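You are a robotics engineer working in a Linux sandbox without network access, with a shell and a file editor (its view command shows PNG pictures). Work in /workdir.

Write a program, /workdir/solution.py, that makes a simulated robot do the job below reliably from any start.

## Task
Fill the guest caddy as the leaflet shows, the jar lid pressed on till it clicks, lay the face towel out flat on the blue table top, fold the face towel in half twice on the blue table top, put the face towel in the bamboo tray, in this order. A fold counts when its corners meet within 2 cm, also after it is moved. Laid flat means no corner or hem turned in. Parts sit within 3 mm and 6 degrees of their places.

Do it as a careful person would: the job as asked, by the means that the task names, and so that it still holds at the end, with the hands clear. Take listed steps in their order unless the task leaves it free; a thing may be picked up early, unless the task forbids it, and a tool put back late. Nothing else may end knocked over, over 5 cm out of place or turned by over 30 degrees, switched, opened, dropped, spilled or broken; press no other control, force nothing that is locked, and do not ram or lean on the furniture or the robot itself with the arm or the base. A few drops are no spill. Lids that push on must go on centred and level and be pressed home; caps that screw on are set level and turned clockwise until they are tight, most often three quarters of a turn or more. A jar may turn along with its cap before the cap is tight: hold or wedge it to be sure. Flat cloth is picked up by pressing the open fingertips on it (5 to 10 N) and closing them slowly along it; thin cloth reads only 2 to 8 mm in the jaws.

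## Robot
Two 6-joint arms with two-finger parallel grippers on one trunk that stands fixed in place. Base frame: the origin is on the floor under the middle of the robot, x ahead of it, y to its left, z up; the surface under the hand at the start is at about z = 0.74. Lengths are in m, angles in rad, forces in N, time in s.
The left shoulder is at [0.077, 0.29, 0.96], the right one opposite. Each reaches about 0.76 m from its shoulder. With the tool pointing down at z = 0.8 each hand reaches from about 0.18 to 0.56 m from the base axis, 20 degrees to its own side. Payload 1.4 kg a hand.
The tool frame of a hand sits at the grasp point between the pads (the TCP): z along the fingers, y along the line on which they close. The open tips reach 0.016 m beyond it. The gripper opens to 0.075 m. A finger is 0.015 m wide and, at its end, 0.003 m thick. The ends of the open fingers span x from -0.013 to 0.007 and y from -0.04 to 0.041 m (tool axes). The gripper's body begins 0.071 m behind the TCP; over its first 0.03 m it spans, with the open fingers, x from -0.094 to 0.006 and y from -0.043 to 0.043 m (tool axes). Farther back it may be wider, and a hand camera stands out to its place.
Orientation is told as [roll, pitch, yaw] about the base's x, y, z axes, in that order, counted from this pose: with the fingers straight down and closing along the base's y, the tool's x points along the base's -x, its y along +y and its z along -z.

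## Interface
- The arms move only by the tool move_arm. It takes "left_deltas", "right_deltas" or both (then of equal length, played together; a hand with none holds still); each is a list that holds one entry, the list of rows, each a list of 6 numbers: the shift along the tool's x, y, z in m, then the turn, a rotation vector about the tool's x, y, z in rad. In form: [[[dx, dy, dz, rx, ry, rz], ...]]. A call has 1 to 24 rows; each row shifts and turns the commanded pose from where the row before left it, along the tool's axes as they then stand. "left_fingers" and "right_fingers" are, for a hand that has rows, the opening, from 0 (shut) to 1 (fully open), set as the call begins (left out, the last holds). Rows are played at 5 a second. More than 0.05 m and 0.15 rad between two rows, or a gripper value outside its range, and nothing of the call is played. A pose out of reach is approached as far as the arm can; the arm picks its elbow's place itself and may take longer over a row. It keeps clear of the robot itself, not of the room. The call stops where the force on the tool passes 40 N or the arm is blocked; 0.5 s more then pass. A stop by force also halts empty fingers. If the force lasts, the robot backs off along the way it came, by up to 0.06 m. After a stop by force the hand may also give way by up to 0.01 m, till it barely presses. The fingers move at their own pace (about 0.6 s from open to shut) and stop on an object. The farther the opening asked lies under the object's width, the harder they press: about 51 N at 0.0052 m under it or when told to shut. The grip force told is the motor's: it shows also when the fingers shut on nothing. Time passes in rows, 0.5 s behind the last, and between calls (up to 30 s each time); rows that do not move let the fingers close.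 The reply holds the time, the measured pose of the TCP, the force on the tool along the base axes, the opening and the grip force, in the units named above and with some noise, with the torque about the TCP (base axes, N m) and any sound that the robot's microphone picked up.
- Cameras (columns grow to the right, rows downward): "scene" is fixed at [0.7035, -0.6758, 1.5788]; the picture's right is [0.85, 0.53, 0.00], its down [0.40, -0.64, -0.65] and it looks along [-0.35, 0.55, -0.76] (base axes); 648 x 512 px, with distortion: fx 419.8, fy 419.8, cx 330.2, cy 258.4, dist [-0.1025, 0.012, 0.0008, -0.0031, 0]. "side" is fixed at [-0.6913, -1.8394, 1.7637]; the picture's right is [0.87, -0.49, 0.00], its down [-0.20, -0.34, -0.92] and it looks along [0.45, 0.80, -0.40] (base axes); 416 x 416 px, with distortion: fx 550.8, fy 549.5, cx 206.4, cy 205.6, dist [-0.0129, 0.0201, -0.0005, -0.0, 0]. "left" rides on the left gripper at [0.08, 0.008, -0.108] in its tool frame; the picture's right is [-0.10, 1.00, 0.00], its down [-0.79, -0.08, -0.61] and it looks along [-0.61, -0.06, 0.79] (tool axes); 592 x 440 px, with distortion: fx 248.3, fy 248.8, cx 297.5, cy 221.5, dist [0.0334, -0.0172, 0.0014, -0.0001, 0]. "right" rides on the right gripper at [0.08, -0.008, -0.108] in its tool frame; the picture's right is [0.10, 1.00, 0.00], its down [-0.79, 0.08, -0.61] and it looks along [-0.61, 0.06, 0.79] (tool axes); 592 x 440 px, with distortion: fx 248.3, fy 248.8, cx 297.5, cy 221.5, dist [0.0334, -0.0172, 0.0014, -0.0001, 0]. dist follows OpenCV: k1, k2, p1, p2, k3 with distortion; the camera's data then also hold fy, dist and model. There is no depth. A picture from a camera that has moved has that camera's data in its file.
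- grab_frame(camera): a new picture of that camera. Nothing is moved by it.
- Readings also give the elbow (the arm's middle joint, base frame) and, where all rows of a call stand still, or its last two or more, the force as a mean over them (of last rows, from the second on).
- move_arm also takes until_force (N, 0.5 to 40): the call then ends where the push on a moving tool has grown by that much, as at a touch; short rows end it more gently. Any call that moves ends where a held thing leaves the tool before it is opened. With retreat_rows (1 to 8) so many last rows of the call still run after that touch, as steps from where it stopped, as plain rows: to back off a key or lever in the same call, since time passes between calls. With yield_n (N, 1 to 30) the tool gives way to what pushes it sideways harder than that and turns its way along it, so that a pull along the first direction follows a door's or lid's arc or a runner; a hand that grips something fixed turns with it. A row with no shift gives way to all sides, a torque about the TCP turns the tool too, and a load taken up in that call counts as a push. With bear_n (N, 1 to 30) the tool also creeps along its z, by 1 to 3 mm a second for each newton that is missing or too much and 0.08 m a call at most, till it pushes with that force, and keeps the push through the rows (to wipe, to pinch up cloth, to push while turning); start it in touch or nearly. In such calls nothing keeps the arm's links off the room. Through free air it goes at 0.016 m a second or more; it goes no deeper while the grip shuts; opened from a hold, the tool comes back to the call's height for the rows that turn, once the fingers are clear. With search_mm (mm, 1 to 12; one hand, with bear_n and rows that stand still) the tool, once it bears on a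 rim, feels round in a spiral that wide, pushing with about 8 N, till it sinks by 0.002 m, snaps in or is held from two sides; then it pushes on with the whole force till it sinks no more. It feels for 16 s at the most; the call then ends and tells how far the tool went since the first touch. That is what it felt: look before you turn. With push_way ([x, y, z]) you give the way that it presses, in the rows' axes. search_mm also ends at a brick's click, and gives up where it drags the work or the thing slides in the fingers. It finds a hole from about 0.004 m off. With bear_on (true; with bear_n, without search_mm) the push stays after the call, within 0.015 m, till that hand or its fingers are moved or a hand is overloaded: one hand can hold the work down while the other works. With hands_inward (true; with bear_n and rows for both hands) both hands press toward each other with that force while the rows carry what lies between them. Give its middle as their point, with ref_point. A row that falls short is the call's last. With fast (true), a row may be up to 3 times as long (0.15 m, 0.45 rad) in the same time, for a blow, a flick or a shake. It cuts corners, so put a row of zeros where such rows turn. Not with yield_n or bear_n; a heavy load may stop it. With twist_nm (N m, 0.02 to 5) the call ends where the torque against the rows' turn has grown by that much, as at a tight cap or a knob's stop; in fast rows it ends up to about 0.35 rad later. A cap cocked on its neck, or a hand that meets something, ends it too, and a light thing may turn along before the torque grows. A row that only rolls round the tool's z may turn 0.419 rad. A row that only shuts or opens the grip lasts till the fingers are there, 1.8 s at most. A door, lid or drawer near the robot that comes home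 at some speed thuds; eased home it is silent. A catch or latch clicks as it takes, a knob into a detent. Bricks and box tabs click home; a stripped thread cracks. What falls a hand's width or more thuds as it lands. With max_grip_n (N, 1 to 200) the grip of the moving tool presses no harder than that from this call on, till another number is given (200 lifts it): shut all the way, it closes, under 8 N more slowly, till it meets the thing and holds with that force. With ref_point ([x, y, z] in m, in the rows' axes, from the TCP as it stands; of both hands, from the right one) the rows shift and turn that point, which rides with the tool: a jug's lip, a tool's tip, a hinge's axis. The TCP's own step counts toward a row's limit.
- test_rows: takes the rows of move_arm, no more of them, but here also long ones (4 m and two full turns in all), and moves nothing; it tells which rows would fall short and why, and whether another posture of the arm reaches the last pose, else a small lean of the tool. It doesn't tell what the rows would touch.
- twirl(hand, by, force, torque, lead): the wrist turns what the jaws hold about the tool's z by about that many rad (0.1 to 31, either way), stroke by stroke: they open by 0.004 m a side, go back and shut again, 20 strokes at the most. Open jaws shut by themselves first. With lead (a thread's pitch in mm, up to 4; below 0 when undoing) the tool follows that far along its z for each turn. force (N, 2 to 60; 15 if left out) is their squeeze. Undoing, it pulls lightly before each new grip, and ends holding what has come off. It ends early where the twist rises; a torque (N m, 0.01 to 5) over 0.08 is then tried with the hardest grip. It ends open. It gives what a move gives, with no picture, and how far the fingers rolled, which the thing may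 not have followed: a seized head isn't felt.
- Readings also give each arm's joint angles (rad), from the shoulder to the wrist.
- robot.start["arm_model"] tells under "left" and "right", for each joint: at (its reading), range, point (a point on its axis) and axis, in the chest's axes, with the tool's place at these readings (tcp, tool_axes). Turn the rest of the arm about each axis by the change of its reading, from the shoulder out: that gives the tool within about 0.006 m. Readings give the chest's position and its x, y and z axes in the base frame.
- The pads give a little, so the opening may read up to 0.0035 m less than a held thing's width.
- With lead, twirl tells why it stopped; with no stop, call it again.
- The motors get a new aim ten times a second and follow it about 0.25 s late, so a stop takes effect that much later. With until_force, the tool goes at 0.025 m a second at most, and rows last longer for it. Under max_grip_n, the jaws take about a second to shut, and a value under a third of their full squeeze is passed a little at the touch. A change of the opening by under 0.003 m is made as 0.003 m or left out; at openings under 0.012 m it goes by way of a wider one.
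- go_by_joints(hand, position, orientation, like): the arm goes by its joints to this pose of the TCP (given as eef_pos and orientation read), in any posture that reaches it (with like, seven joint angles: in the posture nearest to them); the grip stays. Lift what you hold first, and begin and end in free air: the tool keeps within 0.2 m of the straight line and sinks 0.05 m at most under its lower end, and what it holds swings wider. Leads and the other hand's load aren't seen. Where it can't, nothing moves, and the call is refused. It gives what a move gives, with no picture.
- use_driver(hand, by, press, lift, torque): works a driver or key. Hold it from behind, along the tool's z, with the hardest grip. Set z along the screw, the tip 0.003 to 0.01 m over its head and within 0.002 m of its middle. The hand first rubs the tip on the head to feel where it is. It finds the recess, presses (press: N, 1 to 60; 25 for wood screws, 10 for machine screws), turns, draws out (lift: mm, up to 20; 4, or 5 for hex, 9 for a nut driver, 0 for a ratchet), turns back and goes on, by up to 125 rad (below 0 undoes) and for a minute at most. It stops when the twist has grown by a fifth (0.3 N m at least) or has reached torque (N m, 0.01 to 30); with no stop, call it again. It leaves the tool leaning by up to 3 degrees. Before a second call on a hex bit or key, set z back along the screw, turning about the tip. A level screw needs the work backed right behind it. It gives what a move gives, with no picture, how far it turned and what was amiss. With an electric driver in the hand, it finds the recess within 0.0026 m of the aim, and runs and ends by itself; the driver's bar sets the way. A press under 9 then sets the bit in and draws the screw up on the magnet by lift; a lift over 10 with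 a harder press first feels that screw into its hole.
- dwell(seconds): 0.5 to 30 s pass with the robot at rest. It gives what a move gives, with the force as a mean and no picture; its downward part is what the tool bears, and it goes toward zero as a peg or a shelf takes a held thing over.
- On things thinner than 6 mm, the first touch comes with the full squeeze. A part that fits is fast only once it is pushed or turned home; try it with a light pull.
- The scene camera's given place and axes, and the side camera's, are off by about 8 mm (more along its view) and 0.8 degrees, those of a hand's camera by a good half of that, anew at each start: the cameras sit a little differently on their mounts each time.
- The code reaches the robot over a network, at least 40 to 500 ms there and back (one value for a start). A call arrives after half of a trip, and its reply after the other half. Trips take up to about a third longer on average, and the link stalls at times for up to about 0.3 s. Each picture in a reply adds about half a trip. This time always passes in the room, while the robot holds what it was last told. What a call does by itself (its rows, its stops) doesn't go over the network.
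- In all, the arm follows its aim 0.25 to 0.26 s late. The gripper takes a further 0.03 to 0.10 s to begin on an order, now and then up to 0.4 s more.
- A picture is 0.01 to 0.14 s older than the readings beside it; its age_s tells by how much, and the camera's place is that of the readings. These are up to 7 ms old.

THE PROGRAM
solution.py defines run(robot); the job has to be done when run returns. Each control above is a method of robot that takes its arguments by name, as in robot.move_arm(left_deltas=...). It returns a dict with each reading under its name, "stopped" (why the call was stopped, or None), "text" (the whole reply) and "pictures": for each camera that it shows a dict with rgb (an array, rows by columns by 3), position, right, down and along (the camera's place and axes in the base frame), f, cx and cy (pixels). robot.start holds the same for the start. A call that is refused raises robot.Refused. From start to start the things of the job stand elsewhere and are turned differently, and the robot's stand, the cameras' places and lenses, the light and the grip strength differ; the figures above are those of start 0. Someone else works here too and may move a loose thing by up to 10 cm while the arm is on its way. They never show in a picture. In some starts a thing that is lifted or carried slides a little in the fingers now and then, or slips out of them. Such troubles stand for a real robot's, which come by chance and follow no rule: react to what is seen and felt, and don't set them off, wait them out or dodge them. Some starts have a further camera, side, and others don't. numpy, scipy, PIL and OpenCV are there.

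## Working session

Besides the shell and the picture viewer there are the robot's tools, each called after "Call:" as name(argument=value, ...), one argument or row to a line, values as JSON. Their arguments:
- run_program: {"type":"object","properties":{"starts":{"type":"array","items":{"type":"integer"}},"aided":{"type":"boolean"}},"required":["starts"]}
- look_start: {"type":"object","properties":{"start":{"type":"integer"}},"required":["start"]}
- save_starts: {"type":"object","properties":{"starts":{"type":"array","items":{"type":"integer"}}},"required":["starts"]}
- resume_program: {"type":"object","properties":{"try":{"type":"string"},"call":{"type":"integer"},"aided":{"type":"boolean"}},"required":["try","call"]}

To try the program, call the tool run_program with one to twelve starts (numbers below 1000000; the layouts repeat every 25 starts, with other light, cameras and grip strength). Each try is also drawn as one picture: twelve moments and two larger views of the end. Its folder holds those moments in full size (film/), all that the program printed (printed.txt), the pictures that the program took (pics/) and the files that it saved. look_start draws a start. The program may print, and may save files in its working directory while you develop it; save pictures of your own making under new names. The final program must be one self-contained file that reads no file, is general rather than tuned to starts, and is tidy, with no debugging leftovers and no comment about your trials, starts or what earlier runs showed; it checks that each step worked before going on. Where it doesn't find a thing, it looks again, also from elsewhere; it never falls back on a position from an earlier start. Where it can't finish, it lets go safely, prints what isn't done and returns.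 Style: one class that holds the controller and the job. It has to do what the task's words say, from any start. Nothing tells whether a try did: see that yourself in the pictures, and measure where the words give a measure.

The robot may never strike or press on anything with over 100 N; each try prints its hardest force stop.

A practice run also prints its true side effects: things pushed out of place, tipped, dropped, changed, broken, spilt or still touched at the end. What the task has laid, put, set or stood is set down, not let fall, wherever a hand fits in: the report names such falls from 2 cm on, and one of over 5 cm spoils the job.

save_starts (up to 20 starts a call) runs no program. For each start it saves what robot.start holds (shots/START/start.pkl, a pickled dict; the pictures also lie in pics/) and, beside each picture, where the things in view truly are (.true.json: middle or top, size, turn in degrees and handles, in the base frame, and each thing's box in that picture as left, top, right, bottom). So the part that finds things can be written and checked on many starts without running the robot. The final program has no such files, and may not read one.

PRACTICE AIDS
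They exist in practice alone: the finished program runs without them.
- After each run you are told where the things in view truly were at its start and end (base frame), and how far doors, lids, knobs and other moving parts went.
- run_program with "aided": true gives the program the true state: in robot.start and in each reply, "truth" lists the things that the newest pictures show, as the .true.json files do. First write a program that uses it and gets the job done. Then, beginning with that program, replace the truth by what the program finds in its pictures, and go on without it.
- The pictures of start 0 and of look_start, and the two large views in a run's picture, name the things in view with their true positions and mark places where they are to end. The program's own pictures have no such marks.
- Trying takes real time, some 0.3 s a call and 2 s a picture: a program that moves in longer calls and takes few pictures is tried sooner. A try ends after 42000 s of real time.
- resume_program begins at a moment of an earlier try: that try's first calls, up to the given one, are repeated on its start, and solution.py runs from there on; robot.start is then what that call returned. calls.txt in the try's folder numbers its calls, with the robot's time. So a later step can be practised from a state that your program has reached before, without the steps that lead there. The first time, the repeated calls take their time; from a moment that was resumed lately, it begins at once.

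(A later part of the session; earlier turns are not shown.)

```bash
cd /workdir; cat src/50_core.py src/55_move.py src/57_plan.py
```

```text
# ---------------------------------------------------------------------------- the controller

# What the filter holds.  For each arm: the lasting and the passing errors of its joint readings,
# the turn and shift of its camera on the mount, and the shift of the whole arm.  Then x, y and
# yaw of the caddy and of the tray.
LASTING = {"left": np.arange(0, 6), "right": np.arange(21, 27)}
PASSING = {"left": np.arange(6, 12), "right": np.arange(27, 33)}
MOUNT = {"left": np.arange(12, 18), "right": np.arange(33, 39)}
SHIFT = {"left": np.arange(18, 21), "right": np.arange(39, 42)}
LANDMARK = {"caddy": np.arange(42, 45), "tray": np.arange(45, 48)}
PASSING_SPREAD = np.array([0.0015, 0.002, 0.002, 0.002, 0.002, 0.003])

STIFFNESS = np.array([80.0, 80.0, 80.0, 40.0, 10.0, 10.0])   # of the joints, N m per rad
LAG = np.array([0.004, 0.016, 0.009, 0.01, 0.007, 0.007])    # of a joint behind its aim, rad

# Where the hands look from at first: x, y, yaw and pitch.
LOOKOUTS = {
    "left": [(0.38, 0.26, 0.0, 0.25), (0.37, 0.42, 1.2, 0.0), (0.36, 0.2, -1.1, 0.0),
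             (0.27, 0.44, 0.1, 0.0)],
    "right": [(0.29, -0.36, 0.0, 0.05), (0.39, -0.42, -0.9, 0.0), (0.38, -0.34, 0.9, 0.0),
              (0.39, -0.08, 0.8, 0.25)]}
PITCHES = (0.0, 0.15, 0.3, 0.45, 0.6, 0.7, -0.2, -0.4, -0.6)


class GuestCaddyJob:
    """The robot's controller, and the job in terms of it."""

    def __init__(self, robot):
        self.robot, self.reading = robot, robot.start
        chest = np.array(robot.start["chest position"])
        self.arms = {hand: chain(robot.start["arm_model"][hand], chest) for hand in HANDS}
        self.aims = {hand: self.angles(hand) for hand in HANDS}
        self.adrift = set()
        self.sag, self.lag = dict.fromkeys(HANDS, np.zeros(6)), dict.fromkeys(HANDS, LAG)
        self.last_seen = dict(self.aims)
        self.mean, self.spread = np.zeros(48), np.zeros((48, 48))
        self.cameras, self.table = {}, {}
        for hand in HANDS:
            self.reset(LASTING[hand], [0.02, 0.02, 0.025, 0.05, 0.05, 0.05])
            self.reset(SHIFT[hand], [0.003] * 3)
            # Straight ahead of the shoulder the readings put the TCP within millimetres, so the
            # two errors largely cancel there.
            arm = self.arms[hand]
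            ahead = reach(arm, at(arm.points[0] + [0.34, 0.0, 0.0], TABLE + 0.06), DOWN)[0]
            tcp, _, *joints = forward(arm, ahead)
            tie = np.eye(len(self.mean))
            tie[np.ix_(SHIFT[hand], LASTING[hand])] = -jacobian(tcp, *joints)[3:]
            self.spread = tie @ self.spread @ tie.T
            self.reset(PASSING[hand], PASSING_SPREAD)
            self.reset(MOUNT[hand], [0.008] * 3 + [0.005] * 3)
            view = make_view(robot.start["pictures"][hand])
            p, axes = self.read_pose(hand)
            self.cameras[hand] = ((view.place - p) @ axes, view.axes @ axes)
            self.table[hand] = np.array([130.0, 145.0, 160.0])
        self.fingers_seen = set()
        self.things, self.held = {}, {}
        self.seated, self.shifted, self.heard = [], [], []
        self.table_front = self.leaflet = self.heap = None
        self.had_mishap = False
        self.cloth = np.empty((0, 2))
        self.hems_tried, self.tugs = [], 0

    # ------------------------------------------------------------------------ where the arms are

    def read_pose(self, hand):
        turn = Rotation.from_euler("xyz", self.reading[hand + "_orientation"])
        return np.array(self.reading[hand + "_eef_pos"]), turn.as_matrix() @ DOWN

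    def angles(self, hand, pose=None):
        """The joint angles that go with a pose as it is read, by default the present one."""
        arm = self.arms[hand]
        near = np.array(self.reading[hand + "_joint angles"])[arm.used]
        return inverse(arm, *(pose or self.read_pose(hand)), near, margin=-0.1)[0]

    def true_arm(self, hand):
        """The chain that turns the angles read into the true pose."""
        arm, shift = self.arms[hand], self.mean[SHIFT[hand]]
        zero = arm.zero - self.mean[LASTING[hand]] - self.mean[PASSING[hand]]
        return Record(**{**vars(arm), "zero": zero, "points": arm.points + shift,
                         "tcp": arm.tcp + shift})

    def pose(self, hand):
        """The TCP and the tool's axes as they truly are."""
        return forward(self.true_arm(hand), self.angles(hand))[:2]

    def reset(self, entries, spread, mean=0.0):
        self.spread[entries, :] = self.spread[:, entries] = 0.0
        self.spread[entries, entries] = np.square(spread)
        self.mean[entries] = mean

    def learn(self, slope, before, fit):
        """Takes a fit into the filter; before is the covariance that the fit began with."""
        gain = self.spread @ slope.T @ np.linalg.inv(before)
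        self.mean += gain @ fit.twist
        self.spread -= gain @ (before - fit.spread) @ gain.T
        self.spread = (self.spread + self.spread.T) / 2
        for name, entries in LANDMARK.items():
            if name in self.things:
                x, y, yaw = self.mean[entries]
                self.things[name] = Record(p=np.array([x, y, TABLE]), axes=yawed(yaw))
        self.things.update({name: self.seat(name) for name in self.seated})

    def place_camera(self, view):
        """Gives a hand's view the place that its camera truly had, as far as that is known."""
        view.tcp, view.tool, *view.joints = forward(self.true_arm(view.hand), view.angles)
        (place, axes), mount = self.cameras[view.hand], self.mean[MOUNT[view.hand]]
        view.place = view.tcp + view.tool @ (place + mount[3:])
        view.axes = axes @ rot(mount[:3]).T @ view.tool.T

    def view_slope(self, view, p, rides=False):
        """How the filter's entries turn and shift a thing at p in the view."""
        slope, hand = np.zeros((6, len(self.mean))), view.hand
        slope[:3, MOUNT[hand][:3]] = slope[3:, MOUNT[hand][3:]] = -view.tool
        slope[3:, MOUNT[hand][:3]] = skew(p - view.place) @ view.tool
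        if not rides:
            slope[:, LASTING[hand]] = slope[:, PASSING[hand]] = -jacobian(p, *view.joints)
            slope[3:, SHIFT[hand]] = -np.eye(3)
        return slope

    # ------------------------------------------------------------------------ looking

    def picture(self, hand):
        """A picture from a hand at rest; the best of a few where they come overexposed."""
        views, (place, axes) = [], self.cameras[hand]
        for _ in range(4):
            view = make_view(self.robot.grab_frame(camera=hand)["pictures"][hand])
            tool = view.axes.T @ axes
            view.hand, view.angles = hand, self.angles(hand, (view.place - tool @ place, tool))
            if np.abs(view.angles - self.angles(hand)).max() > 0.015:
                self.reading, views = self.robot.dwell(seconds=0.7), []
                continue
            views.append(view)
            if glare(view) < 0.12:
                break
        return min(views or [view], key=glare)

    def look(self, hand):
        """A new picture from a hand, with all that it tells of the arm's errors taken in."""
        view = self.picture(hand)
        kept = np.exp(-np.abs(view.angles - self.last_seen[hand]).max() / 0.3)
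        entries = PASSING[hand]
        self.mean[entries] *= kept
        self.spread[entries, :] *= kept
        self.spread[:, entries] *= kept
        self.spread[entries, entries] += (1.05 - kept ** 2) * PASSING_SPREAD ** 2
        self.last_seen[hand] = view.angles
        self.place_camera(view)
        colour = table_colour(view)
        self.table[hand] = self.table[hand] if colour is None else colour
        balance(view, self.table[hand])
        if hand not in self.fingers_seen and self.reading[hand + "_opening"] > 0.074:
            self.see_fingers(view)
        view.own = hand_mask(view, self.reading[hand + "_opening"])
        view.landmarks = [name for name in LANDMARK if self.see_landmark(view, name)]
        return view

    def see_fingers(self, view):
        slope = self.view_slope(view, view.tcp, rides=True)
        before = slope @ self.spread @ slope.T + np.diag([0.004] * 3 + [0.0005] * 3) ** 2
        fit = fit_fingers(view, view.tcp, view.tool, before)
        if fit.share > 0.8:
            self.learn(slope, before, fit)
            self.place_camera(view)
            self.fingers_seen.add(view.hand)

    def covered(self, view, *but):
        """Mask of what hides other things in the view: the robot and the parts."""
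        things = [(name, thing.p, thing.axes) for name, thing in self.things.items()
                  if name in SEATS and name not in but and name not in self.held]
        for name, grip in self.held.items():
            if name not in but and grip.hand == view.hand:
                things.append((name, view.tcp + view.tool @ grip.p, view.tool @ grip.axes))
        return hidden_by(view, things)

    def see_landmark(self, view, name):
        """Fits the caddy or the tray where it is known to be; failing that, wherever it shows."""
        hidden, entries = self.covered(view), LANDMARK[name]
        mask = colour_mask(view, SHAPES[name].colours)
        if name in self.things:
            thing = self.things[name]
            shown = overlap(view, name, mask, hidden, thing.p, thing.axes)[1]
            if shown < 0.12:
                return False
            self.spread[entries, entries] += np.square([0.0002, 0.0002, 0.001])
            found = locate(view, name, [self.mean[entries]], hidden)
            if any(self.fit_landmark(view, name, hidden, start) for start in (found, thing) if start):
                return True
            if shown < 0.3:
                return False
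        found = locate(view, name, blob_seeds(view, name, hidden, on_table), hidden)
        if found is None or found.score < 0.45:
            return False
        saved = self.mean.copy(), self.spread.copy(), dict(self.things)
        yaw = wrap(heading(found.axes[:, 0]), min(SHAPES[name].period, np.pi))
        for half_turn in (0.0, np.pi)[:1 + (name == "caddy")]:
            found.axes = yawed(yaw + half_turn)
            self.reset(entries, [0.1, 0.1, 0.3], [*found.p[:2], yaw + half_turn])
            self.things[name] = found
            if self.fit_landmark(view, name, hidden, found, least=130):
                return True
        self.mean, self.spread, self.things = saved
        return False

    def fit_landmark(self, view, name, hidden, start, least=50):
        thing = self.things[name]
        slope = self.view_slope(view, thing.p)
        slope[[3, 4, 2], LANDMARK[name]] = 1.0
        before = slope @ self.spread @ slope.T + np.diag([0.001] * 3 + [0.0002] * 3) ** 2
        fit = fit_thing(view, name, thing.p, thing.axes, before, hidden, start)
        surprise = fit.twist @ np.linalg.solve(before, fit.twist)
        if fit.share < 0.6 or fit.count < least or surprise > 60:
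            return False
        self.learn(slope, before, fit)
        self.place_camera(view)
        return True

    # ------------------------------------------------------------------------ moving

    def play(self, aims, fingers=None, **options):
        """Takes the hands' aims through lists of joint angles, one row each; tells of a stop."""
        aims = {hand: np.array([self.aims[hand], *angles]) for hand, angles in aims.items()}
        while True:
            rows = {hand: self.rows(hand, angles) for hand, angles in aims.items()}
            long = np.any([(norm(r[:, :3]) > 0.048) | (norm(r[:, 3:]) > 0.145)
                           for r in rows.values()], 0)
            if not long.any():
                break
            i = np.flatnonzero(long)
            aims = {hand: np.insert(q, i + 1, (q[i] + q[i + 1]) / 2, 0) for hand, q in aims.items()}
        for hand, opening in (fingers or {}).items():
            options[hand + "_fingers"] = float(np.clip(opening / OPENING, 0.0, 1.0))
        for first in range(0, len(long), 24):
            for hand in aims:
                options[hand + "_deltas"] = [rows[hand][first:first + 24].tolist()]
            self.reading = self.robot.move_arm(**options)
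            self.heard.append(self.reading.get("heard", ""))
            stop = self.reading["stopped"] or next(
                (key for key in self.reading if "out of reach" in key), None)
            for hand in aims:
                self.aims[hand] = aims[hand][:first + 25][-1]
                if stop or "bear_n" in options:
                    self.aims[hand] = self.angles(hand)
                    self.adrift.add(hand)
            if stop:
                break
        return stop

    def rows(self, hand, angles):
        poses = [forward(self.arms[hand], q)[:2] for q in angles]
        return np.array([[*(p2 - p1) @ axes1, *rotvec(axes1.T @ axes2)]
                         for (p1, axes1), (p2, axes2) in zip(poses, poses[1:])])

    def force(self, hand):
        return np.array(self.reading.get(hand + "_mean force", self.reading[hand + "_wrist_force"]))

    def route(self, hand, poses, counts):
        """Joint angles along even arcs round the shoulder through true poses, in so many steps."""
        arm, angles = self.true_arm(hand), [self.angles(hand)]
        for (p, axes), count in zip(poses, counts):
            begin, (end, miss) = angles[-1], reach(arm, p, axes, 0.02)
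            if miss > 0.004:
                raise Trouble(f"the {hand} hand cannot reach {np.round(p, 3)}")
            here, there = (forward(arm, q)[0] - arm.points[0] for q in (begin, end))
            swing = wrap(heading(there) - heading(here))
            for share in np.arange(1, count + 1) / count:
                q = begin + share * (end - begin)
                offset = yawed(share * swing) @ (here + share * (there @ yawed(swing) - here))
                angles.append(inverse(arm, arm.points[0] + offset, forward(arm, q)[1], q, 0.02)[0])
        return np.array(angles)

    def routes(self, paths, step):
        """Routes of equal length for hands that move together."""
        counts = []
        for hand, poses in paths.items():
            stops = [self.pose(hand), *poses]
            counts.append([max(1.0, norm(p2 - p1) / step, norm(rotvec(axes2 @ axes1.T)) / 0.12)
                           for (p1, axes1), (p2, axes2) in zip(stops, stops[1:])])
        counts = np.ceil(np.max(counts, 0) - 1e-3).astype(int)
        return {hand: self.route(hand, poses, counts) for hand, poses in paths.items()}

    def lead(self, hand, angles):
        """How far the aim has to be ahead of the joints, for their friction, at each of the angles.
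        It begins with how far it is ahead now."""
        most = self.lag[hand]
        leads = [np.clip(self.aims[hand] - self.sag[hand] - angles[0], -most, most)]
        for step in np.diff(angles, axis=0):
            leads.append(np.clip(leads[-1] + 4 * step, -most, most))
        return np.array(leads)

    def move(self, paths, step=0.035, press=0.0, rest=0, **options):
        """Moves hands through their lists of true poses.

        With press they then push down with that force; rest adds rows that stand still.
        """
        routes, leads, aims = self.routes(paths, step), {}, {}
        for hand, angles in routes.items():
            leads[hand] = self.lead(hand, angles)
            aims[hand] = list(angles + self.sag[hand] + leads[hand])[1:]
            if press:
                push = self.give(hand, angles[-1], -press * UP)
                aims[hand] += [aims[hand][-1] + push * share for share in (0.34, 0.67, 1.0)]
            aims[hand] += aims[hand][-1:] * rest
        stop = self.play(aims, **options)
        if not stop and not press and "bear_n" not in options:
            for hand, angles in routes.items():
                self.learn_joints(hand, angles, leads[hand][-1])
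        return stop

    def learn_joints(self, hand, angles, lead):
        """Learns from where a free move has ended how the joints sag and lag; or, after a stop,
        where the robot's aim lies."""
        short = angles[-1] - self.angles(hand)
        if hand in self.adrift:
            self.aims[hand] = self.aims[hand] - short
            self.adrift.remove(hand)
            return
        sliding = (np.abs(lead) > 0.95 * self.lag[hand]) & (np.abs(angles[-1] - angles[0]) > 0.01)
        short = np.clip(short, -0.01, 0.01) * sliding
        self.sag[hand] = self.sag[hand] + 0.2 * short
        self.lag[hand] = np.clip(self.lag[hand] + 0.1 * short * np.sign(lead), 0.5 * LAG, 1.6 * LAG)

    def give(self, hand, q, force):
        """How far the aim has to lie beyond the joints for the tool to push with a force."""
        tcp, _, *joints = forward(self.arms[hand], q)
        return force @ jacobian(tcp, *joints)[3:] / STIFFNESS

    def settle(self, hand, pose, within=0.001, tries=3):
        """Nudges a free hand till its readings put it at the pose."""
        for _ in range(tries):
            p, axes = self.pose(hand)
            if norm((pose[0] - p) * [1, 1, 0.5]) < within and norm(rotvec(pose[1] @ axes.T)) < 0.02:
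                break
            q = self.angles(hand)
            wanted = inverse(self.true_arm(hand), *pose, q)[0]
            before, after = self.lead(hand, [q, wanted])
            change = wanted - q + 0.7 * (after - before)
            self.play({hand: [self.aims[hand] + share * change for share in (0.7, 1.0, 1.0)]})

    def go(self, hand, *poses, opening=None, **options):
        fingers = None if opening is None else {hand: opening}
        return self.move({hand: poses}, fingers=fingers, **options)

    def grip(self, openings, rows=3, **options):
        """Opens or shuts fingers while the hands stand still."""
        return self.play({hand: [self.aims[hand]] * rows for hand in openings}, openings, **options)

    # ------------------------------------------------------------------------ choosing poses

    def solids(self, *but):
        return [solid_of(name, thing) for name, thing in self.things.items()
                if name not in but and name not in self.held] + [self.leaflet] * bool(self.leaflet)

    def reaches(self, hand, *poses, opening=OPENING):
        """Whether the arm takes these poses with something to spare."""
        arm = self.true_arm(hand)
        for p, axes in poses:
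            if norm(p - 0.22 * axes[:, 2] - arm.points[1]) > 0.56:
                return False
            q, miss = reach(arm, p, axes, 0.08)
            if (miss > 5e-4 or body_gap(self.arms[hand], q, opening) < 0.0
                    or inverse(arm, p + 0.012 * unit(p - arm.points[1]), axes, q, 0.08)[1] > 5e-4):
                return False
        return True

    def room(self, hand, pose, opening, rise, solids):
        """The gap that a hand keeps on its way down to a pose; -1 where it cannot get there."""
        poses = [raised(pose, height) for height in {0.0, rise / 2, rise}]
        least = min(gaps(hand_points(*pose, opening), solids).min() for pose in poses)
        return least if least > 0 and self.reaches(hand, *poses, opening=opening) else -1.0

    def apart(self, poses, opening=OPENING):
        return arms_gap(self.arms, {hand: reach(self.true_arm(hand), *poses[hand])[0]
                                    for hand in HANDS}, opening)

    def bearing(self, hand, p):
        return heading(at(p, 0.0) - self.arms[hand].points[0])

    def lifted(self, hand, pose, level):
        """The pose raised to a level, and drawn in or out as far as the arm needs for that."""
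        p, axes = pose
        inward = unit(at(self.arms[hand].points[0] - p, 0.0))
        for pull in sorted(np.arange(-0.08, 0.2, 0.02), key=abs):
            high = at(p, max(p[2], level)) + pull * inward, axes
            if self.reaches(hand, high):
                return high
        return pose

    def leeway(self, paths, opening):
        """By how much moving hands keep farther from things than they should; below 0 if not."""
        routes = self.routes(paths, 0.02)
        arms = {hand: self.true_arm(hand) for hand in HANDS}
        angles, solids, table = {hand: self.angles(hand) for hand in HANDS}, self.solids(), []
        solids += [self.heap] * bool(self.heap) + [TOP] * bool(self.held)
        for stage in zip(*routes.values()):
            angles.update(zip(routes, stage))
            row = [[arms_gap(self.arms, angles, opening) + 0.01]]
            for hand in routes:
                p, axes, joints, _ = forward(arms[hand], angles[hand])
                points = [hand_points(p, axes, opening)] + [
                    (np.vstack(SHAPES[name].bodies) @ grip.axes.T + grip.p) @ axes.T + p
                    for name, grip in self.held.items() if grip.hand == hand]
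                row += [[body_gap(self.arms[hand], angles[hand], opening) + 0.01],
                        gaps(np.vstack(points), solids), gaps(joints[3:], solids) - 0.04]
            table.append(np.concatenate(row))
        wanted = np.minimum(0.02, np.minimum(table[0], table[-1]) - 0.004)
        return (np.array(table) - wanted).min()

    def ways(self, goals):
        """Paths to the goals, the lowest first; a part is rather carried round things than over."""
        yield {hand: [goal] for hand, goal in goals.items()}
        if self.held and list(goals) == ["left"]:
            (p, axes), (end, end_axes) = self.pose("left"), goals["left"]
            aside = at(turned_left(unit((end - p)[:2])), 0.0)
            for shift, share in product((0.0, 0.05, -0.05, 0.1, -0.1), (0.7, 0.5, 0.3, 0.0)):
                spot = p + share * (end - p) + shift * aside
                turned = rot(share * rotvec(end_axes @ axes.T)) @ axes
                via = [(at(spot, z), turned) for z in (p[2], max(p[2], end[2]))]
                if spot[0] > self.near_edge() + 0.03 and self.reaches("left", *via):
                    yield {"left": [*via, goals["left"]]}
        for level in np.arange(0.8, 1.01, 0.02) if self.held else (0.82, 0.86, 0.9, 0.95, 1.0):
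            yield {hand: [self.lifted(hand, pose, level) for pose in (self.pose(hand), goal)] + [goal]
                   for hand, goal in goals.items()}

    def near_edge(self):
        return max(self.table_front or 0.0, STAND.half[0] - 0.02)

    def travel(self, goals, opening=None):
        """Takes hands to their poses by the lowest way that is clear."""
        fingers = None if opening is None else dict.fromkeys(goals, opening)
        width = opening or max(self.reading[hand + "_opening"] for hand in goals)
        for _ in range(2):
            ways = []
            for paths in self.ways(goals):
                ways.append((self.leeway(paths, width), paths))
                if ways[-1][0] >= 0:
                    break
            leeway, paths = max(ways, key=lambda way: way[0])
            if leeway < -0.012 and len(goals) > 1:
                self.park("left")
                self.travel({"right": goals["right"]}, opening)
                return self.travel({"left": goals["left"]}, opening)
            if leeway < -0.012:
                raise Trouble("no clear way for the " + " and ".join(goals) + " hand")
            stop = self.move(paths, 0.02 if self.held else 0.035, fingers=fingers)
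            if not stop or all(norm(self.pose(hand)[0] - goals[hand][0]) < 0.012 for hand in goals):
                return
            if "out of reach" not in stop:
                break
        raise Trouble(stop)

    def vantage(self, hand, points):
        """A pose from which the hand's camera shows most of the points, steeply and from near."""
        place, camera = self.cameras[hand]
        shoulder = self.arms[hand].points[0]
        facing, poses, costs = self.bearing(hand, points.mean(0)), [], []
        spots = np.array([at(shoulder + far * yawed(facing + swing)[:, 0], z) for far, swing, z in product(
            np.arange(0.2, 0.56, 0.04), (-0.6, -0.3, 0.0, 0.3, 0.6), (0.92, 0.96, 1.0, 1.04, 1.08))])
        for yaw, pitch in product(np.arange(-1.6, 1.61, 0.4), (-0.15, 0.0, 0.15, 0.3, 0.45)):
            axes = tool_axes(facing + yaw, pitch)
            eyes = spots + axes @ place
            rays = points - eyes[:, None]
            x, y, depth = np.moveaxis(rays @ axes @ camera.T, -1, 0)
            x, y = np.abs(x) / np.maximum(depth, 0.01), y / np.maximum(depth, 0.01)
            shown = (x < 1.1) & (np.abs(y) < 0.82) & ((y < -0.15) | (x > np.minimum(0.55 + 0.75 * y, 0.8)))
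            cost = 3 * (1 - shown.mean(1)) + (norm(rays[..., :2]) / -rays[..., 2]).mean(1) \
                + norm(rays).mean(1)
            poses += [(spot, axes) for spot in spots]
            costs += list(np.where(eyes[:, 0] > STAND.half[0] + 0.01, cost, np.inf))
        return next(poses[i] for i in np.argsort(costs)
                    if self.room(hand, poses[i], OPENING, 0.0, self.solids()) > 0.025)

    def rest_pose(self, hand):
        return np.array([0.29, SIDE[hand] * 0.42, 0.99]), tool_axes(SIDE[hand] * 0.3, 0.05)

    def park(self, *hands):
        """Takes empty hands out to their own sides."""
        goals = {hand: self.rest_pose(hand) for hand in hands
                 if norm(self.pose(hand)[0] - self.rest_pose(hand)[0]) > 0.03}
        if goals:
            if arms_gap(self.arms, {hand: self.angles(hand) for hand in HANDS}, OPENING) < 0.025:
                self.move({hand: [self.lifted(hand, (p + [0.0, SIDE[hand] * 0.03, 0.02], axes), 0.0)]
                           for hand in HANDS for p, axes in [self.pose(hand)]}, step=0.015)
            self.travel(goals, OPENING)
```

```bash
cd /workdir; cat src/30_vision.py; cat dev/t_dry.py dev/t_side.py dev/lib.py
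```

```text
# ---------------------------------------------------------------------------- pictures

def make_view(picture):
    """A picture with its lens and its camera's place; axes holds right, down and along as rows."""
    axes = np.array([picture["right"], picture["down"], picture["along"]], float)
    matrix = np.array([[picture["f"], 0.0, picture["cx"]],
                       [0.0, picture.get("fy", picture["f"]), picture["cy"]], [0.0, 0.0, 1.0]])
    return Record(rgb=np.asarray(picture["rgb"], np.float32), matrix=matrix,
                  dist=np.array(picture.get("dist", np.zeros(5)), float),
                  place=np.array(picture["position"], float), axes=rot(rotvec(axes)), masks={})


def project(view, points):
    local = (points - view.place) @ view.axes.T
    depth = np.maximum(local[..., 2], norm(local[..., :2]) / 8 + 1e-6)
    x, y = local[..., 0] / depth, local[..., 1] / depth
    k1, k2, p1, p2, k3 = view.dist
    r2 = np.minimum(x * x + y * y, 2.6)
    radial = 1 + r2 * (k1 + r2 * (k2 + r2 * k3))
    xy = np.stack([x * radial + 2 * p1 * x * y + p2 * (r2 + 2 * x * x),
                   y * radial + 2 * p2 * x * y + p1 * (r2 + 2 * y * y)], -1)
    return xy * np.diag(view.matrix)[:2] + view.matrix[:2, 2]


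def on_plane(view, pixels, z):
    """Where the rays through the pixels meet the level z."""
    xy = cv2.undistortPoints(np.array(pixels, float).reshape(-1, 1, 2), view.matrix, view.dist)
    rays = np.column_stack([xy[:, 0], np.ones(len(xy))]) @ view.axes
    return view.place + rays * ((z - view.place[2]) / np.minimum(rays[:, 2:], -1e-3))


def sample(image, pixels, outside=0.0):
    """The image at the given places, an array of shape (n, 2) or (n, m, 2)."""
    pixels = np.asarray(pixels, np.float32)
    grid = pixels.reshape(len(pixels), -1, 2)
    values = cv2.remap(image, grid[..., 0], grid[..., 1], cv2.INTER_LINEAR,
                       borderMode=cv2.BORDER_CONSTANT, borderValue=(outside,) * 3)
    return values.reshape(pixels.shape[:-1] + image.shape[2:])


def in_picture(view, pixels, border=3):
    size = np.array(view.rgb.shape[1::-1])
    return ((pixels >= border) & (pixels < size - border)).all(-1)


def glare(view):
    """The share of the picture's upper half that is overexposed."""
    return (view.rgb[:len(view.rgb) // 2, :, 1] > 250).mean()


def table_colour(view):
    """The colour of the table top in this picture, or None where too little of it shows."""
    grid = np.mgrid[0.3:0.6:0.006, -0.45:0.5:0.006].reshape(2, -1).T
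    pixels = project(view, np.column_stack([grid, np.full(len(grid), TABLE)]))
    pixels = pixels[in_picture(view, pixels)]
    if len(pixels) < 300:
        return None
    colours = sample(cv2.blur(view.rgb, (3, 3)), pixels) + 4
    chroma = np.log(colours[:, [0, 2]] / colours[:, [1]])
    bluish = (chroma[:, 1] - chroma[:, 0] > -0.08) & (chroma[:, 0] > -0.35) \
        & (chroma[:, 0] < 0.12) & (chroma[:, 1] < 0.25) & (colours[:, 1] > 75)
    if bluish.sum() < max(250, 0.3 * len(pixels)):
        return None
    middle = np.median(chroma[bluish], 0)
    return np.median(colours[bluish & (norm(chroma - middle) < 0.06)], 0)


def balance(view, table):
    """Gives the view its colours as counted from the table's, and marks what is dark grey."""
    logs = np.log((cv2.GaussianBlur(view.rgb, (0, 0), 0.9) + 4) / table.astype(np.float32))
    view.red, view.blue = logs[..., 0] - logs[..., 1], logs[..., 2] - logs[..., 1]
    view.light = logs[..., 1]
    grey = (np.abs(view.red - 0.1) < 0.2) & (np.abs(view.blue + 0.12) < 0.22)
    dark = (grey & (view.light < -0.75)).astype(np.uint8)
    view.dark = cv2.morphologyEx(dark, cv2.MORPH_OPEN, np.ones((3, 3), np.uint8))


def colour_mask(view, colours):
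    """How well each pixel agrees with one of the colours, from 0 to 1."""
    for colour in colours:
        if colour not in view.masks:
            red, blue, red_spread, blue_spread = COLOURS[colour]
            redder, bluer = view.red - red, view.blue - blue
            if colour in ("wood", "towel", "white"):
                # Channels at their limit make warm colours look greyer than they are.
                redder -= np.minimum(redder, 0.0) * (view.rgb[..., 0] > 248)
                bluer -= np.clip(bluer, 0.0, 0.22) * (view.rgb[..., 1] > 250)
            far = (redder / red_spread) ** 2 + (bluer / blue_spread) ** 2
            view.masks[colour] = ((1 - view.dark) / (1 + far ** 3)).astype(np.float32)
    return np.maximum.reduce([view.masks[colour] for colour in colours])


def draw_bodies(canvas, view, bodies, p, axes, corner=(0, 0)):
    for body in bodies:
        hull = cv2.convexHull((project(view, body @ axes.T + p) - corner).astype(np.float32))
        cv2.fillConvexPoly(canvas, np.round(hull * 8).astype(np.int32), 1, shift=3)


def hidden_by(view, things, grow=3):
    """Mask of the hand and of the things, each given as (name, place, axes)."""
    canvas = view.own.copy()
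    for name, p, axes in things:
        draw_bodies(canvas, view, SHAPES[name].bodies, p, axes)
    return cv2.dilate(canvas, np.ones((2 * grow + 1,) * 2, np.uint8))


def own_colours(view, name, p, axes, hidden):
    """Like colour_mask, for the colours that tell a thing near this pose from its surroundings."""
    canvas = np.zeros_like(hidden)
    draw_bodies(canvas, view, SHAPES[name].bodies, p, axes)
    core = cv2.erode(canvas, np.ones((11, 11), np.uint8))
    near, far = (cv2.dilate(canvas, np.ones((size, size), np.uint8)) for size in (7, 41))
    bins = tuple(np.clip(values / step + 24, 0, 47).astype(int)
                 for values, step in ((view.red, 0.04), (view.blue, 0.05), (view.light, 0.2)))
    counts = np.zeros((2, 48, 48, 48), np.float32)
    for count, region in zip(counts, (core, far - near)):
        np.add.at(count, tuple(values[region > hidden] for values in bins), 1.0)
    inside, outside = gaussian_filter(counts, (0.0, 0.7, 0.7, 0.7))
    return (inside / (inside + outside + 0.3))[bins]


def overlap(view, name, mask, hidden, p, axes):
    """How well the thing at this pose covers the mask (1 at best), and how much of it shows."""
    pixels = project(view, np.vstack(SHAPES[name].bodies) @ axes.T + p)
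    low, high = np.floor(pixels.min(0)).astype(int) - 6, np.ceil(pixels.max(0)).astype(int) + 7
    first, last = np.maximum(low, 0), np.minimum(high, mask.shape[::-1])
    if (last - first < 8).any():
        return -1.0, 0.0
    canvas = np.zeros((last - first)[::-1], np.uint8)
    draw_bodies(canvas, view, SHAPES[name].bodies, p, axes, first)
    window = np.s_[first[1]:last[1], first[0]:last[0]]
    free = 1 - hidden[window]
    inside = (canvas & free).astype(bool)
    around = (cv2.dilate(canvas, np.ones((9, 9), np.uint8)) & free).astype(bool) & ~inside
    area = cv2.contourArea(cv2.convexHull(pixels.astype(np.float32)))
    shown = inside.sum() / max(area, canvas.sum(), 1.0)
    if shown < 0.3 or around.sum() < 10:
        return -1.0, shown
    return float(mask[window][inside].mean() - mask[window][around].mean()), shown


def locate(view, name, seeds, hidden, z=TABLE, tilt=0.0):
    """The pose near one of the seeds (x, y, yaw) at which the thing fits best."""
    mask = colour_mask(view, SHAPES[name].colours)
    lever = SHAPES[name].size[:2].max()
    moves = np.diag([1.0, 1.0, 1.0 / lever])[:3 if SHAPES[name].period or tilt else 2]

    def score(pose):
        thing = posed(name, pose, z, tilt)
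        value, shown = overlap(view, name, mask, hidden, thing.p, thing.axes)
        return value - 0.3 * max(0.0, 0.8 - shown)

    def climb(value, pose, steps):
        for step in steps:
            for _ in range(8):
                tries = [pose + sign * step * move for move in moves for sign in (1, -1)]
                values = [score(other) for other in tries]
                if max(values) <= value:
                    break
                value, pose = max(values), tries[int(np.argmax(values))]
        return value, pose

    found = sorted(((score(seed), seed) for seed in np.array(seeds, float)), key=lambda f: -f[0])
    found = [climb(*f, (0.012, 0.006)) for f in found[:4] if f[0] > -0.9]
    if not found:
        return None
    value, pose = climb(*max(found, key=lambda f: f[0]), (0.003, 0.0015))
    return Record(**vars(posed(name, pose, z, tilt)), seed=pose, score=value)


def blob_seeds(view, name, hidden, allowed, z=TABLE, tilt=0.0):
    """Poses worth trying for a thing: the thick spots of its colour at allowed places."""
    model = SHAPES[name]
    mask = (colour_mask(view, model.colours[:1]) > 0.5) & (hidden == 0)
    mask = cv2.morphologyEx(mask.astype(np.uint8), cv2.MORPH_OPEN, np.ones((3, 3), np.uint8))
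    count, _, stats, middles = cv2.connectedComponentsWithStats(mask)
    pixels = [middles[i] for i in range(1, count) if stats[i, cv2.CC_STAT_AREA] > 25]
    depth = cv2.distanceTransform(mask, cv2.DIST_L2, 3)
    peaks = np.argwhere((depth > 3) & (depth >= cv2.dilate(depth, np.ones((13, 13)))))[:, ::-1]
    pixels += list(peaks[np.unique(peaks // 8, axis=0, return_index=True)[1]])
    if not pixels:
        return []
    yaws = np.arange(0.0, min(model.period or 0.1, np.pi), np.pi / 8)
    if tilt:
        yaws = np.arange(0.0, 2 * np.pi, np.pi / 6)
    places = on_plane(view, pixels, z + model.size[0] * np.sin(tilt) + model.size[2] / 2 * np.cos(tilt))
    return [(x, y, yaw) for x, y, _ in places if allowed(x, y) for yaw in yaws]


def outline(view, name, p, axes):
    """Points on the thing's outline in this view, with the outward way at each in the picture."""
    bodies = [body @ axes.T + p for body in SHAPES[name].bodies]
    flats = [project(view, body).astype(np.float32) for body in bodies]
    orders = [cv2.convexHull(flat, returnPoints=False).ravel() for flat in flats]
    step = max(0.002, 2.5 * norm(p - view.place) / view.matrix[0, 0])
    points, normals = [], []
    for body, order in zip(bodies, orders):
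        where, ways = resampled(body[order], step)
        pixels = project(view, where)
        keep = (where - p) @ axes[:, 2] > SHAPES[name].sunk + 1e-4
        for flat, other in zip(flats, orders):
            if other is not order:
                keep &= [cv2.pointPolygonTest(flat[other], tuple(u), True) < -2 for u in pixels]
        points.append(where[keep])
        normals.append(-turned_left(unit(project(view, where + 1e-4 * ways) - pixels))[keep])
    return np.vstack(points), np.vstack(normals)


def bright_edges(view, name, p, axes):
    """Like outline, for the thing's inner edges; of a recess only the walls that face the view."""
    points, ways = SHAPES[name].edges @ axes.T + p, SHAPES[name].ways @ axes.T
    outward = np.cross(ways, axes[:, 2])
    sight = view.place - points
    facing = (sight * outward).sum(1) > 0.15 * (sight @ axes[:, 2])
    rim = SHAPES[name].edges[:, 2] > SHAPES[name].size[2] - 1e-4
    points, ways = points[facing | rim], ways[facing | rim]
    return points, turned_left(unit(project(view, points + 1e-4 * ways) - project(view, points)))


def find_edges(view, pixels, normals, span, mask, hidden):
    """How far along each normal the edge lies, and a weight for it.

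    With a mask the edge is where that colour ends; without, where the brightness drops.
    """
    steps = np.arange(-span - 3, span + 3.01, 0.5)
    line = pixels[:, None] + steps[:, None] * normals[:, None]
    aside = turned_left(normals)[:, None]
    colours = sum(sample(view.rgb, line + shift * aside) for shift in (-1, 0, 1)) / 3
    drop = (colours[:, 4:-8] + colours[:, 5:-7] - colours[:, 7:-5] - colours[:, 8:-4]) / 2
    if mask is None:
        strength = (drop[..., 0] - 0.3 * drop[..., 2]) / 25
    else:
        share = sample(mask, line)
        ending = np.clip(share[:, :-12] - 0.8 * share[:, 12:], 0, 1)
        strength = ending * norm(drop) / 30 if span <= 3 else share[:, 3:-9] - share[:, 9:-3]
    steps = steps[6:-6]
    best = np.argmax((strength * (1 - 0.3 * (steps / span) ** 2))[:, 1:-1], 1) + 1
    a, b, c = (strength[np.arange(len(best)), best + i] for i in (-1, 0, 1))
    offsets = steps[best] + 0.5 * np.clip(0.5 * (a - c) / np.minimum(a - 2 * b + c, -1e-9), -1, 1)
    found = pixels + offsets[:, None] * normals
    shown = in_picture(view, found) & (sample(hidden, found, 1) == 0)
    return offsets, np.clip(1.5 * b - 0.15, 0, 1) * shown, shown


def fit_edges(view, edges_at, p, axes, spread, spans, hidden, start=None):
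    """Turns and shifts a thing till its edges lie on the picture's.

    edges_at(p, axes, span) lists (points, normals, mask).  spread is the covariance of the turn
    about p and the shift, as known before; start is a nearer pose to begin from.
    """
    prior = np.linalg.inv(spread)
    twist = np.zeros(6) if start is None else \
        np.concatenate([rotvec(start.axes @ axes.T), start.p - p])
    for span in spans:
        here, turned = p + twist[3:], rot(twist[:3]) @ axes
        groups = []
        for points, normals, mask in edges_at(here, turned, span):
            if len(points):
                pixels = project(view, points)
                moved = [np.cross(e, points - here) for e in np.eye(3)] + list(np.eye(3))
                slope = np.column_stack([
                    ((project(view, points + 1e-5 * m) - pixels) * normals).sum(1) / 1e-5
                    for m in moved])
                groups.append((slope, *find_edges(view, pixels, normals, span, mask, hidden)))
        slope, offsets, weights, shown = (np.concatenate(g) for g in zip(*groups))
        step, noise = np.zeros(6), 0.8 + 0.35 * (span - 2)
        for scale in (1.0, 0.6, 0.4, 0.3, 0.3):
            trust = weights / (1 + ((offsets - slope @ step) / (scale * span)) ** 2) ** 2
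            information = prior + slope.T @ (slope * trust[:, None]) / noise ** 2
            step = np.linalg.solve(information,
                                   slope.T @ (trust * offsets) / noise ** 2 - prior @ twist)
        twist = twist + step
    agree = (weights > 0.2) & (np.abs(offsets - slope @ step) < 0.8)
    return Record(p=p + twist[3:], axes=rot(twist[:3]) @ axes, twist=twist,
                  spread=np.linalg.inv(information), count=int(agree.sum()),
                  share=agree.sum() / max(shown.sum(), 1))


def fit_thing(view, name, p, axes, spread, hidden, start=None, mask=None):
    mask = colour_mask(view, SHAPES[name].colours) if mask is None else mask

    def edges_at(here, turned, span):
        if len(SHAPES[name].edges) and span <= 3:
            return [(*bright_edges(view, name, here, turned), None)]
        return [(*outline(view, name, here, turned), mask)]

    return fit_edges(view, edges_at, p, axes, spread, (7, 4, 3, 2, 2), hidden, start)


def fit_closely(view, name, p, axes, spread, hidden, shifts=(0.0,)):
    """The best fit of a part in a near view, begun at these shifts along the tool's x."""
    fits = []
    for shift in shifts:
        start = Record(p=p + shift * view.tool[:, 0], axes=axes)
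        for mask in (None, own_colours(view, name, start.p, axes, hidden)):
            fits.append(fit_thing(view, name, p, axes, spread, hidden, start, mask))
    best = max(fits, key=lambda fit: fit.count)
    fits.append(fit_thing(view, name, p, axes, spread, hidden, best,
                          own_colours(view, name, best.p, best.axes, hidden)))
    return max(fits[::-1], key=lambda fit: fit.count)


def fit_fingers(view, tcp, axes, spread):
    """The pose of the open hand as its own camera sees it."""
    mask = cv2.GaussianBlur(view.dark.astype(np.float32), (0, 0), 0.7)
    fingers = [resampled(line, 0.0012, closed=False)
               for line in (FINGER_LINE, FINGER_LINE[::-1] * [1, -1, 1])]
    where, ways = (np.vstack(part) for part in zip(*fingers))

    def edges_at(here, turned, span):
        points = where @ turned.T + here
        along = project(view, points + 1e-4 * ways @ turned.T) - project(view, points)
        return [(points, turned_left(unit(along)), mask)]

    return fit_edges(view, edges_at, tcp, axes, spread, (22, 14, 8, 4, 3, 2, 2),
                     np.zeros_like(view.dark))
from t_flip import *
import traceback
def dry(J):
    "perfect kinematic tracking; notes leans and gaps"
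    J.reading=dict(J.reading); J.notes=[]; J.gap=1; J.rows_n=0
    def play(aims,fingers=None,**o):
        for i in range(len(next(iter(aims.values())))):
            for h,a in aims.items(): J.aims[h]=np.array(a[i])
            J.gap=min(J.gap,arms_gap(J.arms,J.aims,.03)); J.rows_n+=1
        for h in aims:
            q=J.aims[h]; p,ax=forward(J.arms[h],q)[:2]
            J.reading[h+'_eef_pos']=p; J.reading[h+'_orientation']=Rotation.from_matrix(ax@DOWN).as_euler('xyz')
            full=np.array(J.reading[h+'_joint angles'],float); full[J.arms[h].used]=q; J.reading[h+'_joint angles']=full
        for h,w in (fingers or {}).items(): J.reading[h+'_opening']=max(w,.004)
    J.play=play; J.look=lambda h:Record(landmarks=['tray','caddy']); J.give=lambda h,q,f:np.zeros(6)
    al=J.aloft
    def aloft(h,tips,atts):
        r=al(h,tips,atts); lean=max(norm(rotvec(a@tool_axes(*t).T)) for (p,a),t in zip(r,atts))
        bad=sum(not J.reaches(h,p,opening=.01) for p in r)
        if lean>.05 or bad: J.notes.append('%s%d:%.1f%s'%(h[0],J.step,lean,'!%d'%bad if bad else ''))
        J.step+=1; return r
    J.aloft=aloft
    lp=J.let_slip
    def ls(o,*a): J.notes.append("[%s]"%" ".join("%.2f"%J.attitude(h)[2] for h in o)); return lp(o,*a)
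    J.let_slip=ls
    sp=J.spot
    def spot(h,*a,**k):
        r=sp(h,*a,**k); J.notes.append('%s p%s'%(h[0],r and r.attitude[1])); return r
    J.spot=spot
import lib
LAG[:]=0
square_corner=lambda v,c,z=0:c.xy
GuestCaddyJob.scoop.__globals__['square_corner']=square_corner
if __name__=='__main__':
  for s in [int(a) for a in sys.argv[1:]] or [1,2,3,5,7,12,14,17,18,19,21,22]:
    J=full_job(s); dry(J); sq=J.towel_place(); pts=sq; print(s,'front %.3f'%J.table_front,'near',sq[0],sq[1])
    for f in (J.fold_once,J.fold_again,J.put_in_tray):
        J.notes=[];J.step=0;J.gap=1;J.rows_n=0;t0=time.time()
        try: pts=f(pts,sq); pts=np.roll(pts,-np.argmin(pts@[1,-1]),0)
        except Trouble as e: J.notes.append('TROUBLE %s'%e)
        print('   ',f.__name__[:9],' '.join(J.notes),'gap %.3f rows %d cpu %.1f'%(J.gap,J.rows_n,time.time()-t0))
        if 'TROUBLE' in ''.join(J.notes): break
        J.park('left','right')
from lib import *
for r,k in (('052_start107',170),('052_start108',232)):
    D=run_log(r); S=states(r); k=max(x for x in S if x<=k); J=job_at(D,S,k)
    t=next(towel_truth(c[2]) for c in D['calls'][k::-1] if towel_truth(c[2])); c=np.array(t['own_corners'])[:,:2]
    o=np.argsort(np.arctan2(*(c-c.mean(0))[:,::-1].T)); flat=c[np.roll(o,-np.argmin(c[o]@[1,-1]))]
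    print(r,'square',(J.towel_place()*1000).round().tolist(),'flat',(flat*1000).round().tolist(),J.table_front)
    away=unit(flat[2:].sum(0)-flat[:2].sum(0))
    for hand,ends in zip(HANDS,([0,3],[1,2])):
        inward=-SIDE[hand]*turned_left(away); tip=at(flat[ends].mean(0)+.025*inward,CLOTH); row=[]
        for pitch in (-.15,0,.15,.3,.45,.6,.7):
            pose=tip_at(tip,tool_axes(J.facing(hand,tip,heading(inward)),pitch))
            row.append('%.2f:%3.0f%s'%(pitch,1000*min(gaps(hand_points(*raised(pose,h),PINCH),J.solids()).min() for h in (0,.02,.04)),'R' if J.reaches(hand,pose,raised(pose,.04),opening=PINCH) else '-'))
        print('  ',hand,tip.round(3),' '.join(row))
import glob,sys,pickle,json,os,time
sys.path.insert(0,'/workdir/dev')
open('/tmp/all.py','w').write(''.join(open(_f).read() for _f in sorted(glob.glob('/workdir/src/*.py'))))
exec(compile(open('/tmp/all.py').read(),'/tmp/all.py','exec'))
from cam import load, truth
from montage import montage
np.set_printoptions(precision=2,suppress=True,linewidth=200)
NAMES={'soap dish':'dish','guest soap':'soap','balm jar':'jar','jar lid':'lid','lotion bottle':'bottle','tooth mug':'mug','guest caddy':'caddy','bamboo tray':'tray','leaflet':'leaflet'}
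def rpy(o): return Rotation.from_euler('xyz',o).as_matrix()@DOWN
def bgr(v): return np.ascontiguousarray(np.clip(v['rgb'] if isinstance(v,dict) else v.rgb,0,255).astype(np.uint8)[...,::-1])
def true_pose(t):
    return np.array([t['centre'][0],t['centre'][1],t['foot_top_z'][0]]),yawed(np.radians(t['yaw']+90))
def big(v,s=3): return cv2.resize(bgr(v),None,fx=s,fy=s,interpolation=cv2.INTER_CUBIC)
def dots(o,uv,s=3,col=(0,0,255),r=1):
    for a in np.reshape(uv,(-1,2)):
        if np.abs(a).max()<5000: cv2.circle(o,tuple(((a+0.5)*s-0.5).round().astype(int).tolist()),r,col,-1)

def log(*a): print(*a)
def run_log(r):
    D=pickle.load(open(glob.glob(f'/workdir/runs/{r}/log.pkl')[0],'rb'))
    for n,kw,rr in D['calls']:
        for p in (rr.get('pictures') or {}).values(): p['rgb']=cv2.imdecode(p['rgb'],1)
    return D
class Fake:
    def __init__(s,start): s.start=start
    def grab_frame(s,camera): return s.r
    def dwell(s,seconds): return s.reading
def replay(r,upto=None):
    "yields (call number, job, view, reply) for each hand picture"
    D=run_log(r); rb=Fake(D['start']); J=GuestCaddyJob(rb)
    for i,(n,kw,rr) in enumerate(D['calls'][:upto]):
        if n=='grab_frame':
            if kw['camera'] in HANDS: rb.r=rr; yield i+1,J,J.look(kw['camera']),rr
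        elif 'left_eef_pos' in rr: J.reading=rr
def top(views,c,half=0.25,z=0.744,s=1000):
    g=np.moveaxis(np.mgrid[c[0]+half:c[0]-half:-1/s,c[1]+half:c[1]-half:-1/s],0,-1)
    ims=[sample(v.rgb,project(v,np.dstack([g,np.full(g.shape[:2],z)]))) for v in views]
    o=np.ascontiguousarray(np.max(ims,0).astype(np.uint8)[...,::-1])
    return o,(lambda p:((np.array(c[:2])+half-np.array(p)[...,:2])*s)[...,::-1])
def towel_truth(rr): return next((t for t in rr.get('truth') or [] if t['name']=='face towel'),None)
def draw_cloth(views,cl,t=None,half=0.22):
    o,px=top(views,cl.middle,half)
    dots(o,px(cl.points[cl.seen][::4]),1,(0,255,0),0); dots(o,px(cl.points[~cl.seen][::4]),1,(0,0,255),1)
    for c in cloth_corners(cl):
        cv2.line(o,tuple(px(c.xy).astype(int).tolist()),tuple(px(c.xy+.03*c.inward).astype(int).tolist()),(255,0,0),2); cv2.putText(o,'%.1f'%c.doubt,tuple((px(c.xy-.01*c.inward)+[-20,0]).astype(int).tolist()),0,.4,(120,0,0),1)
    H=hems(cl)[:2]
    for k,h in enumerate(H):
        a,b=[px(e.xy).astype(int) for e in h.ends]; cv2.line(o,tuple(a.tolist()),tuple(b.tolist()),(255,0,255),2-k); cv2.putText(o,'%.1f'%h.doubt,tuple(((a+b)//2).tolist()),0,.5,(0,0,0),2)
    if t:
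        for i,c in enumerate(t['own_corners']): dots(o,px(c),1,(0,0,255),3); cv2.putText(o,str(i),tuple((px(c)+4).astype(int).tolist()),0,.5,(0,0,255),1)
    return o
def layout(s):
    T={}
    for k in (s%25+25,s%25):
        if k<40: T.update(truth(k))
    return T
class Replayer:
    "feeds a run's logged replies to the present code, whatever it asks; stops at the first call of another kind"
    Refused=RuntimeError
    def __init__(s,r): s.D=run_log(r); s.start=s.D['start']; s.i=0
def states(r):
    return pickle.load(open(f'/workdir/runs/{r}/states.pkl','rb'))
def job_at(D,S,k):
    "the job as it was just before grab_frame call k, with a robot that returns that picture"
    J=GuestCaddyJob.__new__(GuestCaddyJob); vars(J).update(pickle.loads(S[k])); J.robot=Fake(D['start']); J.robot.r=D['calls'][k-1][2]; J.robot.reading=J.reading
    if 'arms' not in D: D['arms']=GuestCaddyJob(J.robot).arms
    J.arms=D['arms']; vars(J).setdefault('sag',dict.fromkeys(HANDS,np.zeros(6))); vars(J).setdefault('had_mishap',False); vars(J).setdefault('shifted',[]); vars(J).setdefault('lag',dict.fromkeys(HANDS,LAG)); return J
def restore(r,call,D=None):
    D=D or run_log(r); J=job_at(D,states(r),call)
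    return J,D['calls'][call-1][1]['camera'],J.robot.r
def overlay(J,v,s=2,crop=(0,300)):
    o=big(v,s)
    for n,t in J.things.items():
        if n in J.held: g=J.held[n]; t=Record(p=v.tcp+v.tool@g.p,axes=v.tool@g.axes)
        if overlap(v,n,v.dark.astype(np.float32),v.dark*0,t.p,t.axes)[1]<.05: continue
        pts=bright_edges(v,n,t.p,t.axes)[0] if len(SHAPES[n].edges) else outline(v,n,t.p,t.axes)[0]
        dots(o,project(v,pts),s,(0,0,255) if n in J.held else (255,0,0),1)
    return o[crop[0]*s:crop[1]*s]
```

```bash
cd /workdir/dev; cat ed.py; cat t_f2.py; cat > t_a.py <<'E'
from lib import *
D=run_log('052_start122')
t=next(towel_truth(c[2]) for c in D['calls'][::-1] if towel_truth(c[2])); print(t)
E
python t_a.py; python t_f2.py 052 2>&1 | tail -30
```

```text
def edit(p,*pairs):
    p='/workdir/'+p; s=open(p).read()
    for pr in pairs:
        if len(pr)==2:
            assert s.count(pr[0])>=1,(p,pr[0]); s=s.replace(*pr)
        else:
            a=s.index(pr[0]); b=s.index(pr[1],a+1) if pr[1] else len(s); s=s[:a]+pr[2]+s[b:]
    open(p,'w').write(s)
# corners after each fold, in the towel's frame (x from crease to hems, y to the left), counted from the bottom right corner
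import re,glob,ast,sys,numpy as np
def I(v): return '%3d,%3d'%tuple(np.round(v[:2]))
for d in sorted(sum((glob.glob('/workdir/runs/%s_start*'%r) for r in sys.argv[1:]),[])):
    s=d.split('/')[-1].replace('start','')[1:]; o=None; out=''; var=''
    for l in open(d+'/log.txt'):
        if 'VARIANT' in l: var+=' '+re.sub(r"[{}' ]",'',l.split('VARIANT')[1].split(' ',2)[2].strip())
        m=re.match(r'\[(\d+) \d+\] (\S+) (\[\[.*?\]\]) open (\S+) .*wide (\d+) \[(.*?)\] (.*)',l)
        if 'STEP f1' in l:
            k=np.argsort(np.arctan2(*(c-c.mean(0))[:,1::-1].T)); o=np.roll(k,-np.argmin(c[k,:2]@[1,-1])); out=''
        if not m: continue
        c=np.array(ast.literal_eval(m[3]),float)
        if o is None: continue
        BL,BR,TR,TL=c[o]
        if m[2]=='f1.end' and np.linalg.norm(BL-TL)<60:
            u=(BL+TL-BR-TR)[:2]; u/=np.linalg.norm(u); R=np.array([[u[1],-u[0]],u]); out='%s@%s f1 L %s R %s'%(s,m[1],I(R@(TL-BL)[:2]),I(R@(TR-BR)[:2]))
        if m[2]=='f2.end' and out and int(m[5])<70:
            out+=' | f2 TR %s TL %s BL %s w%s'%(*[I(R@(p-BR)[:2]) for p in (TR,TL,BL)],m[5])
        if m[2]=='tray.end' and out and int(m[5])<70:
            out+=' | tray TR %s TL %s BL %s w%s'%(*[I((p-BR)[:2]) for p in (TR,TL,BL)],m[5])
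        if m[2] in('tray.end','END') and out: print(out,var); out=''
{'name': 'face towel', 'centre': [0.509, -0.465, 0.758], 'corners': [[0.439, -0.534, 0.753], [0.582, -0.536, 0.761], [0.586, -0.396, 0.753], [0.444, -0.391, 0.748]], 'top_z': 0.779, 'own_corners': [[0.429, -0.518, 0.758], [0.439, -0.534, 0.753], [0.442, -0.526, 0.748], [0.447, -0.534, 0.763]], 'lies_open': 0.27}
52_100@360 f1 L   7, -1 R   3,  0 | f2 TR   2,  0 TL   2, -2 BL  -5, 13 w17  opening:0.033,aside:0.0
52_101@278 f1 L  12,  0 R  13,  4 | f2 TR  13,  4 TL   1, -9 BL  -6, 10 w20 | tray TR  -4,-13 TL -12, -5 BL   0, -5 w14  opening:0.039,aside:0.015
52_122@260 f1 L  -6,  9 R   5,  7 | f2 TR   6,  8 TL -13, -5 BL   2, 16 w26 | tray TR  -3, -8 TL -13,  8 BL   5, -8 w24  opening:0.039,aside:0.03
```

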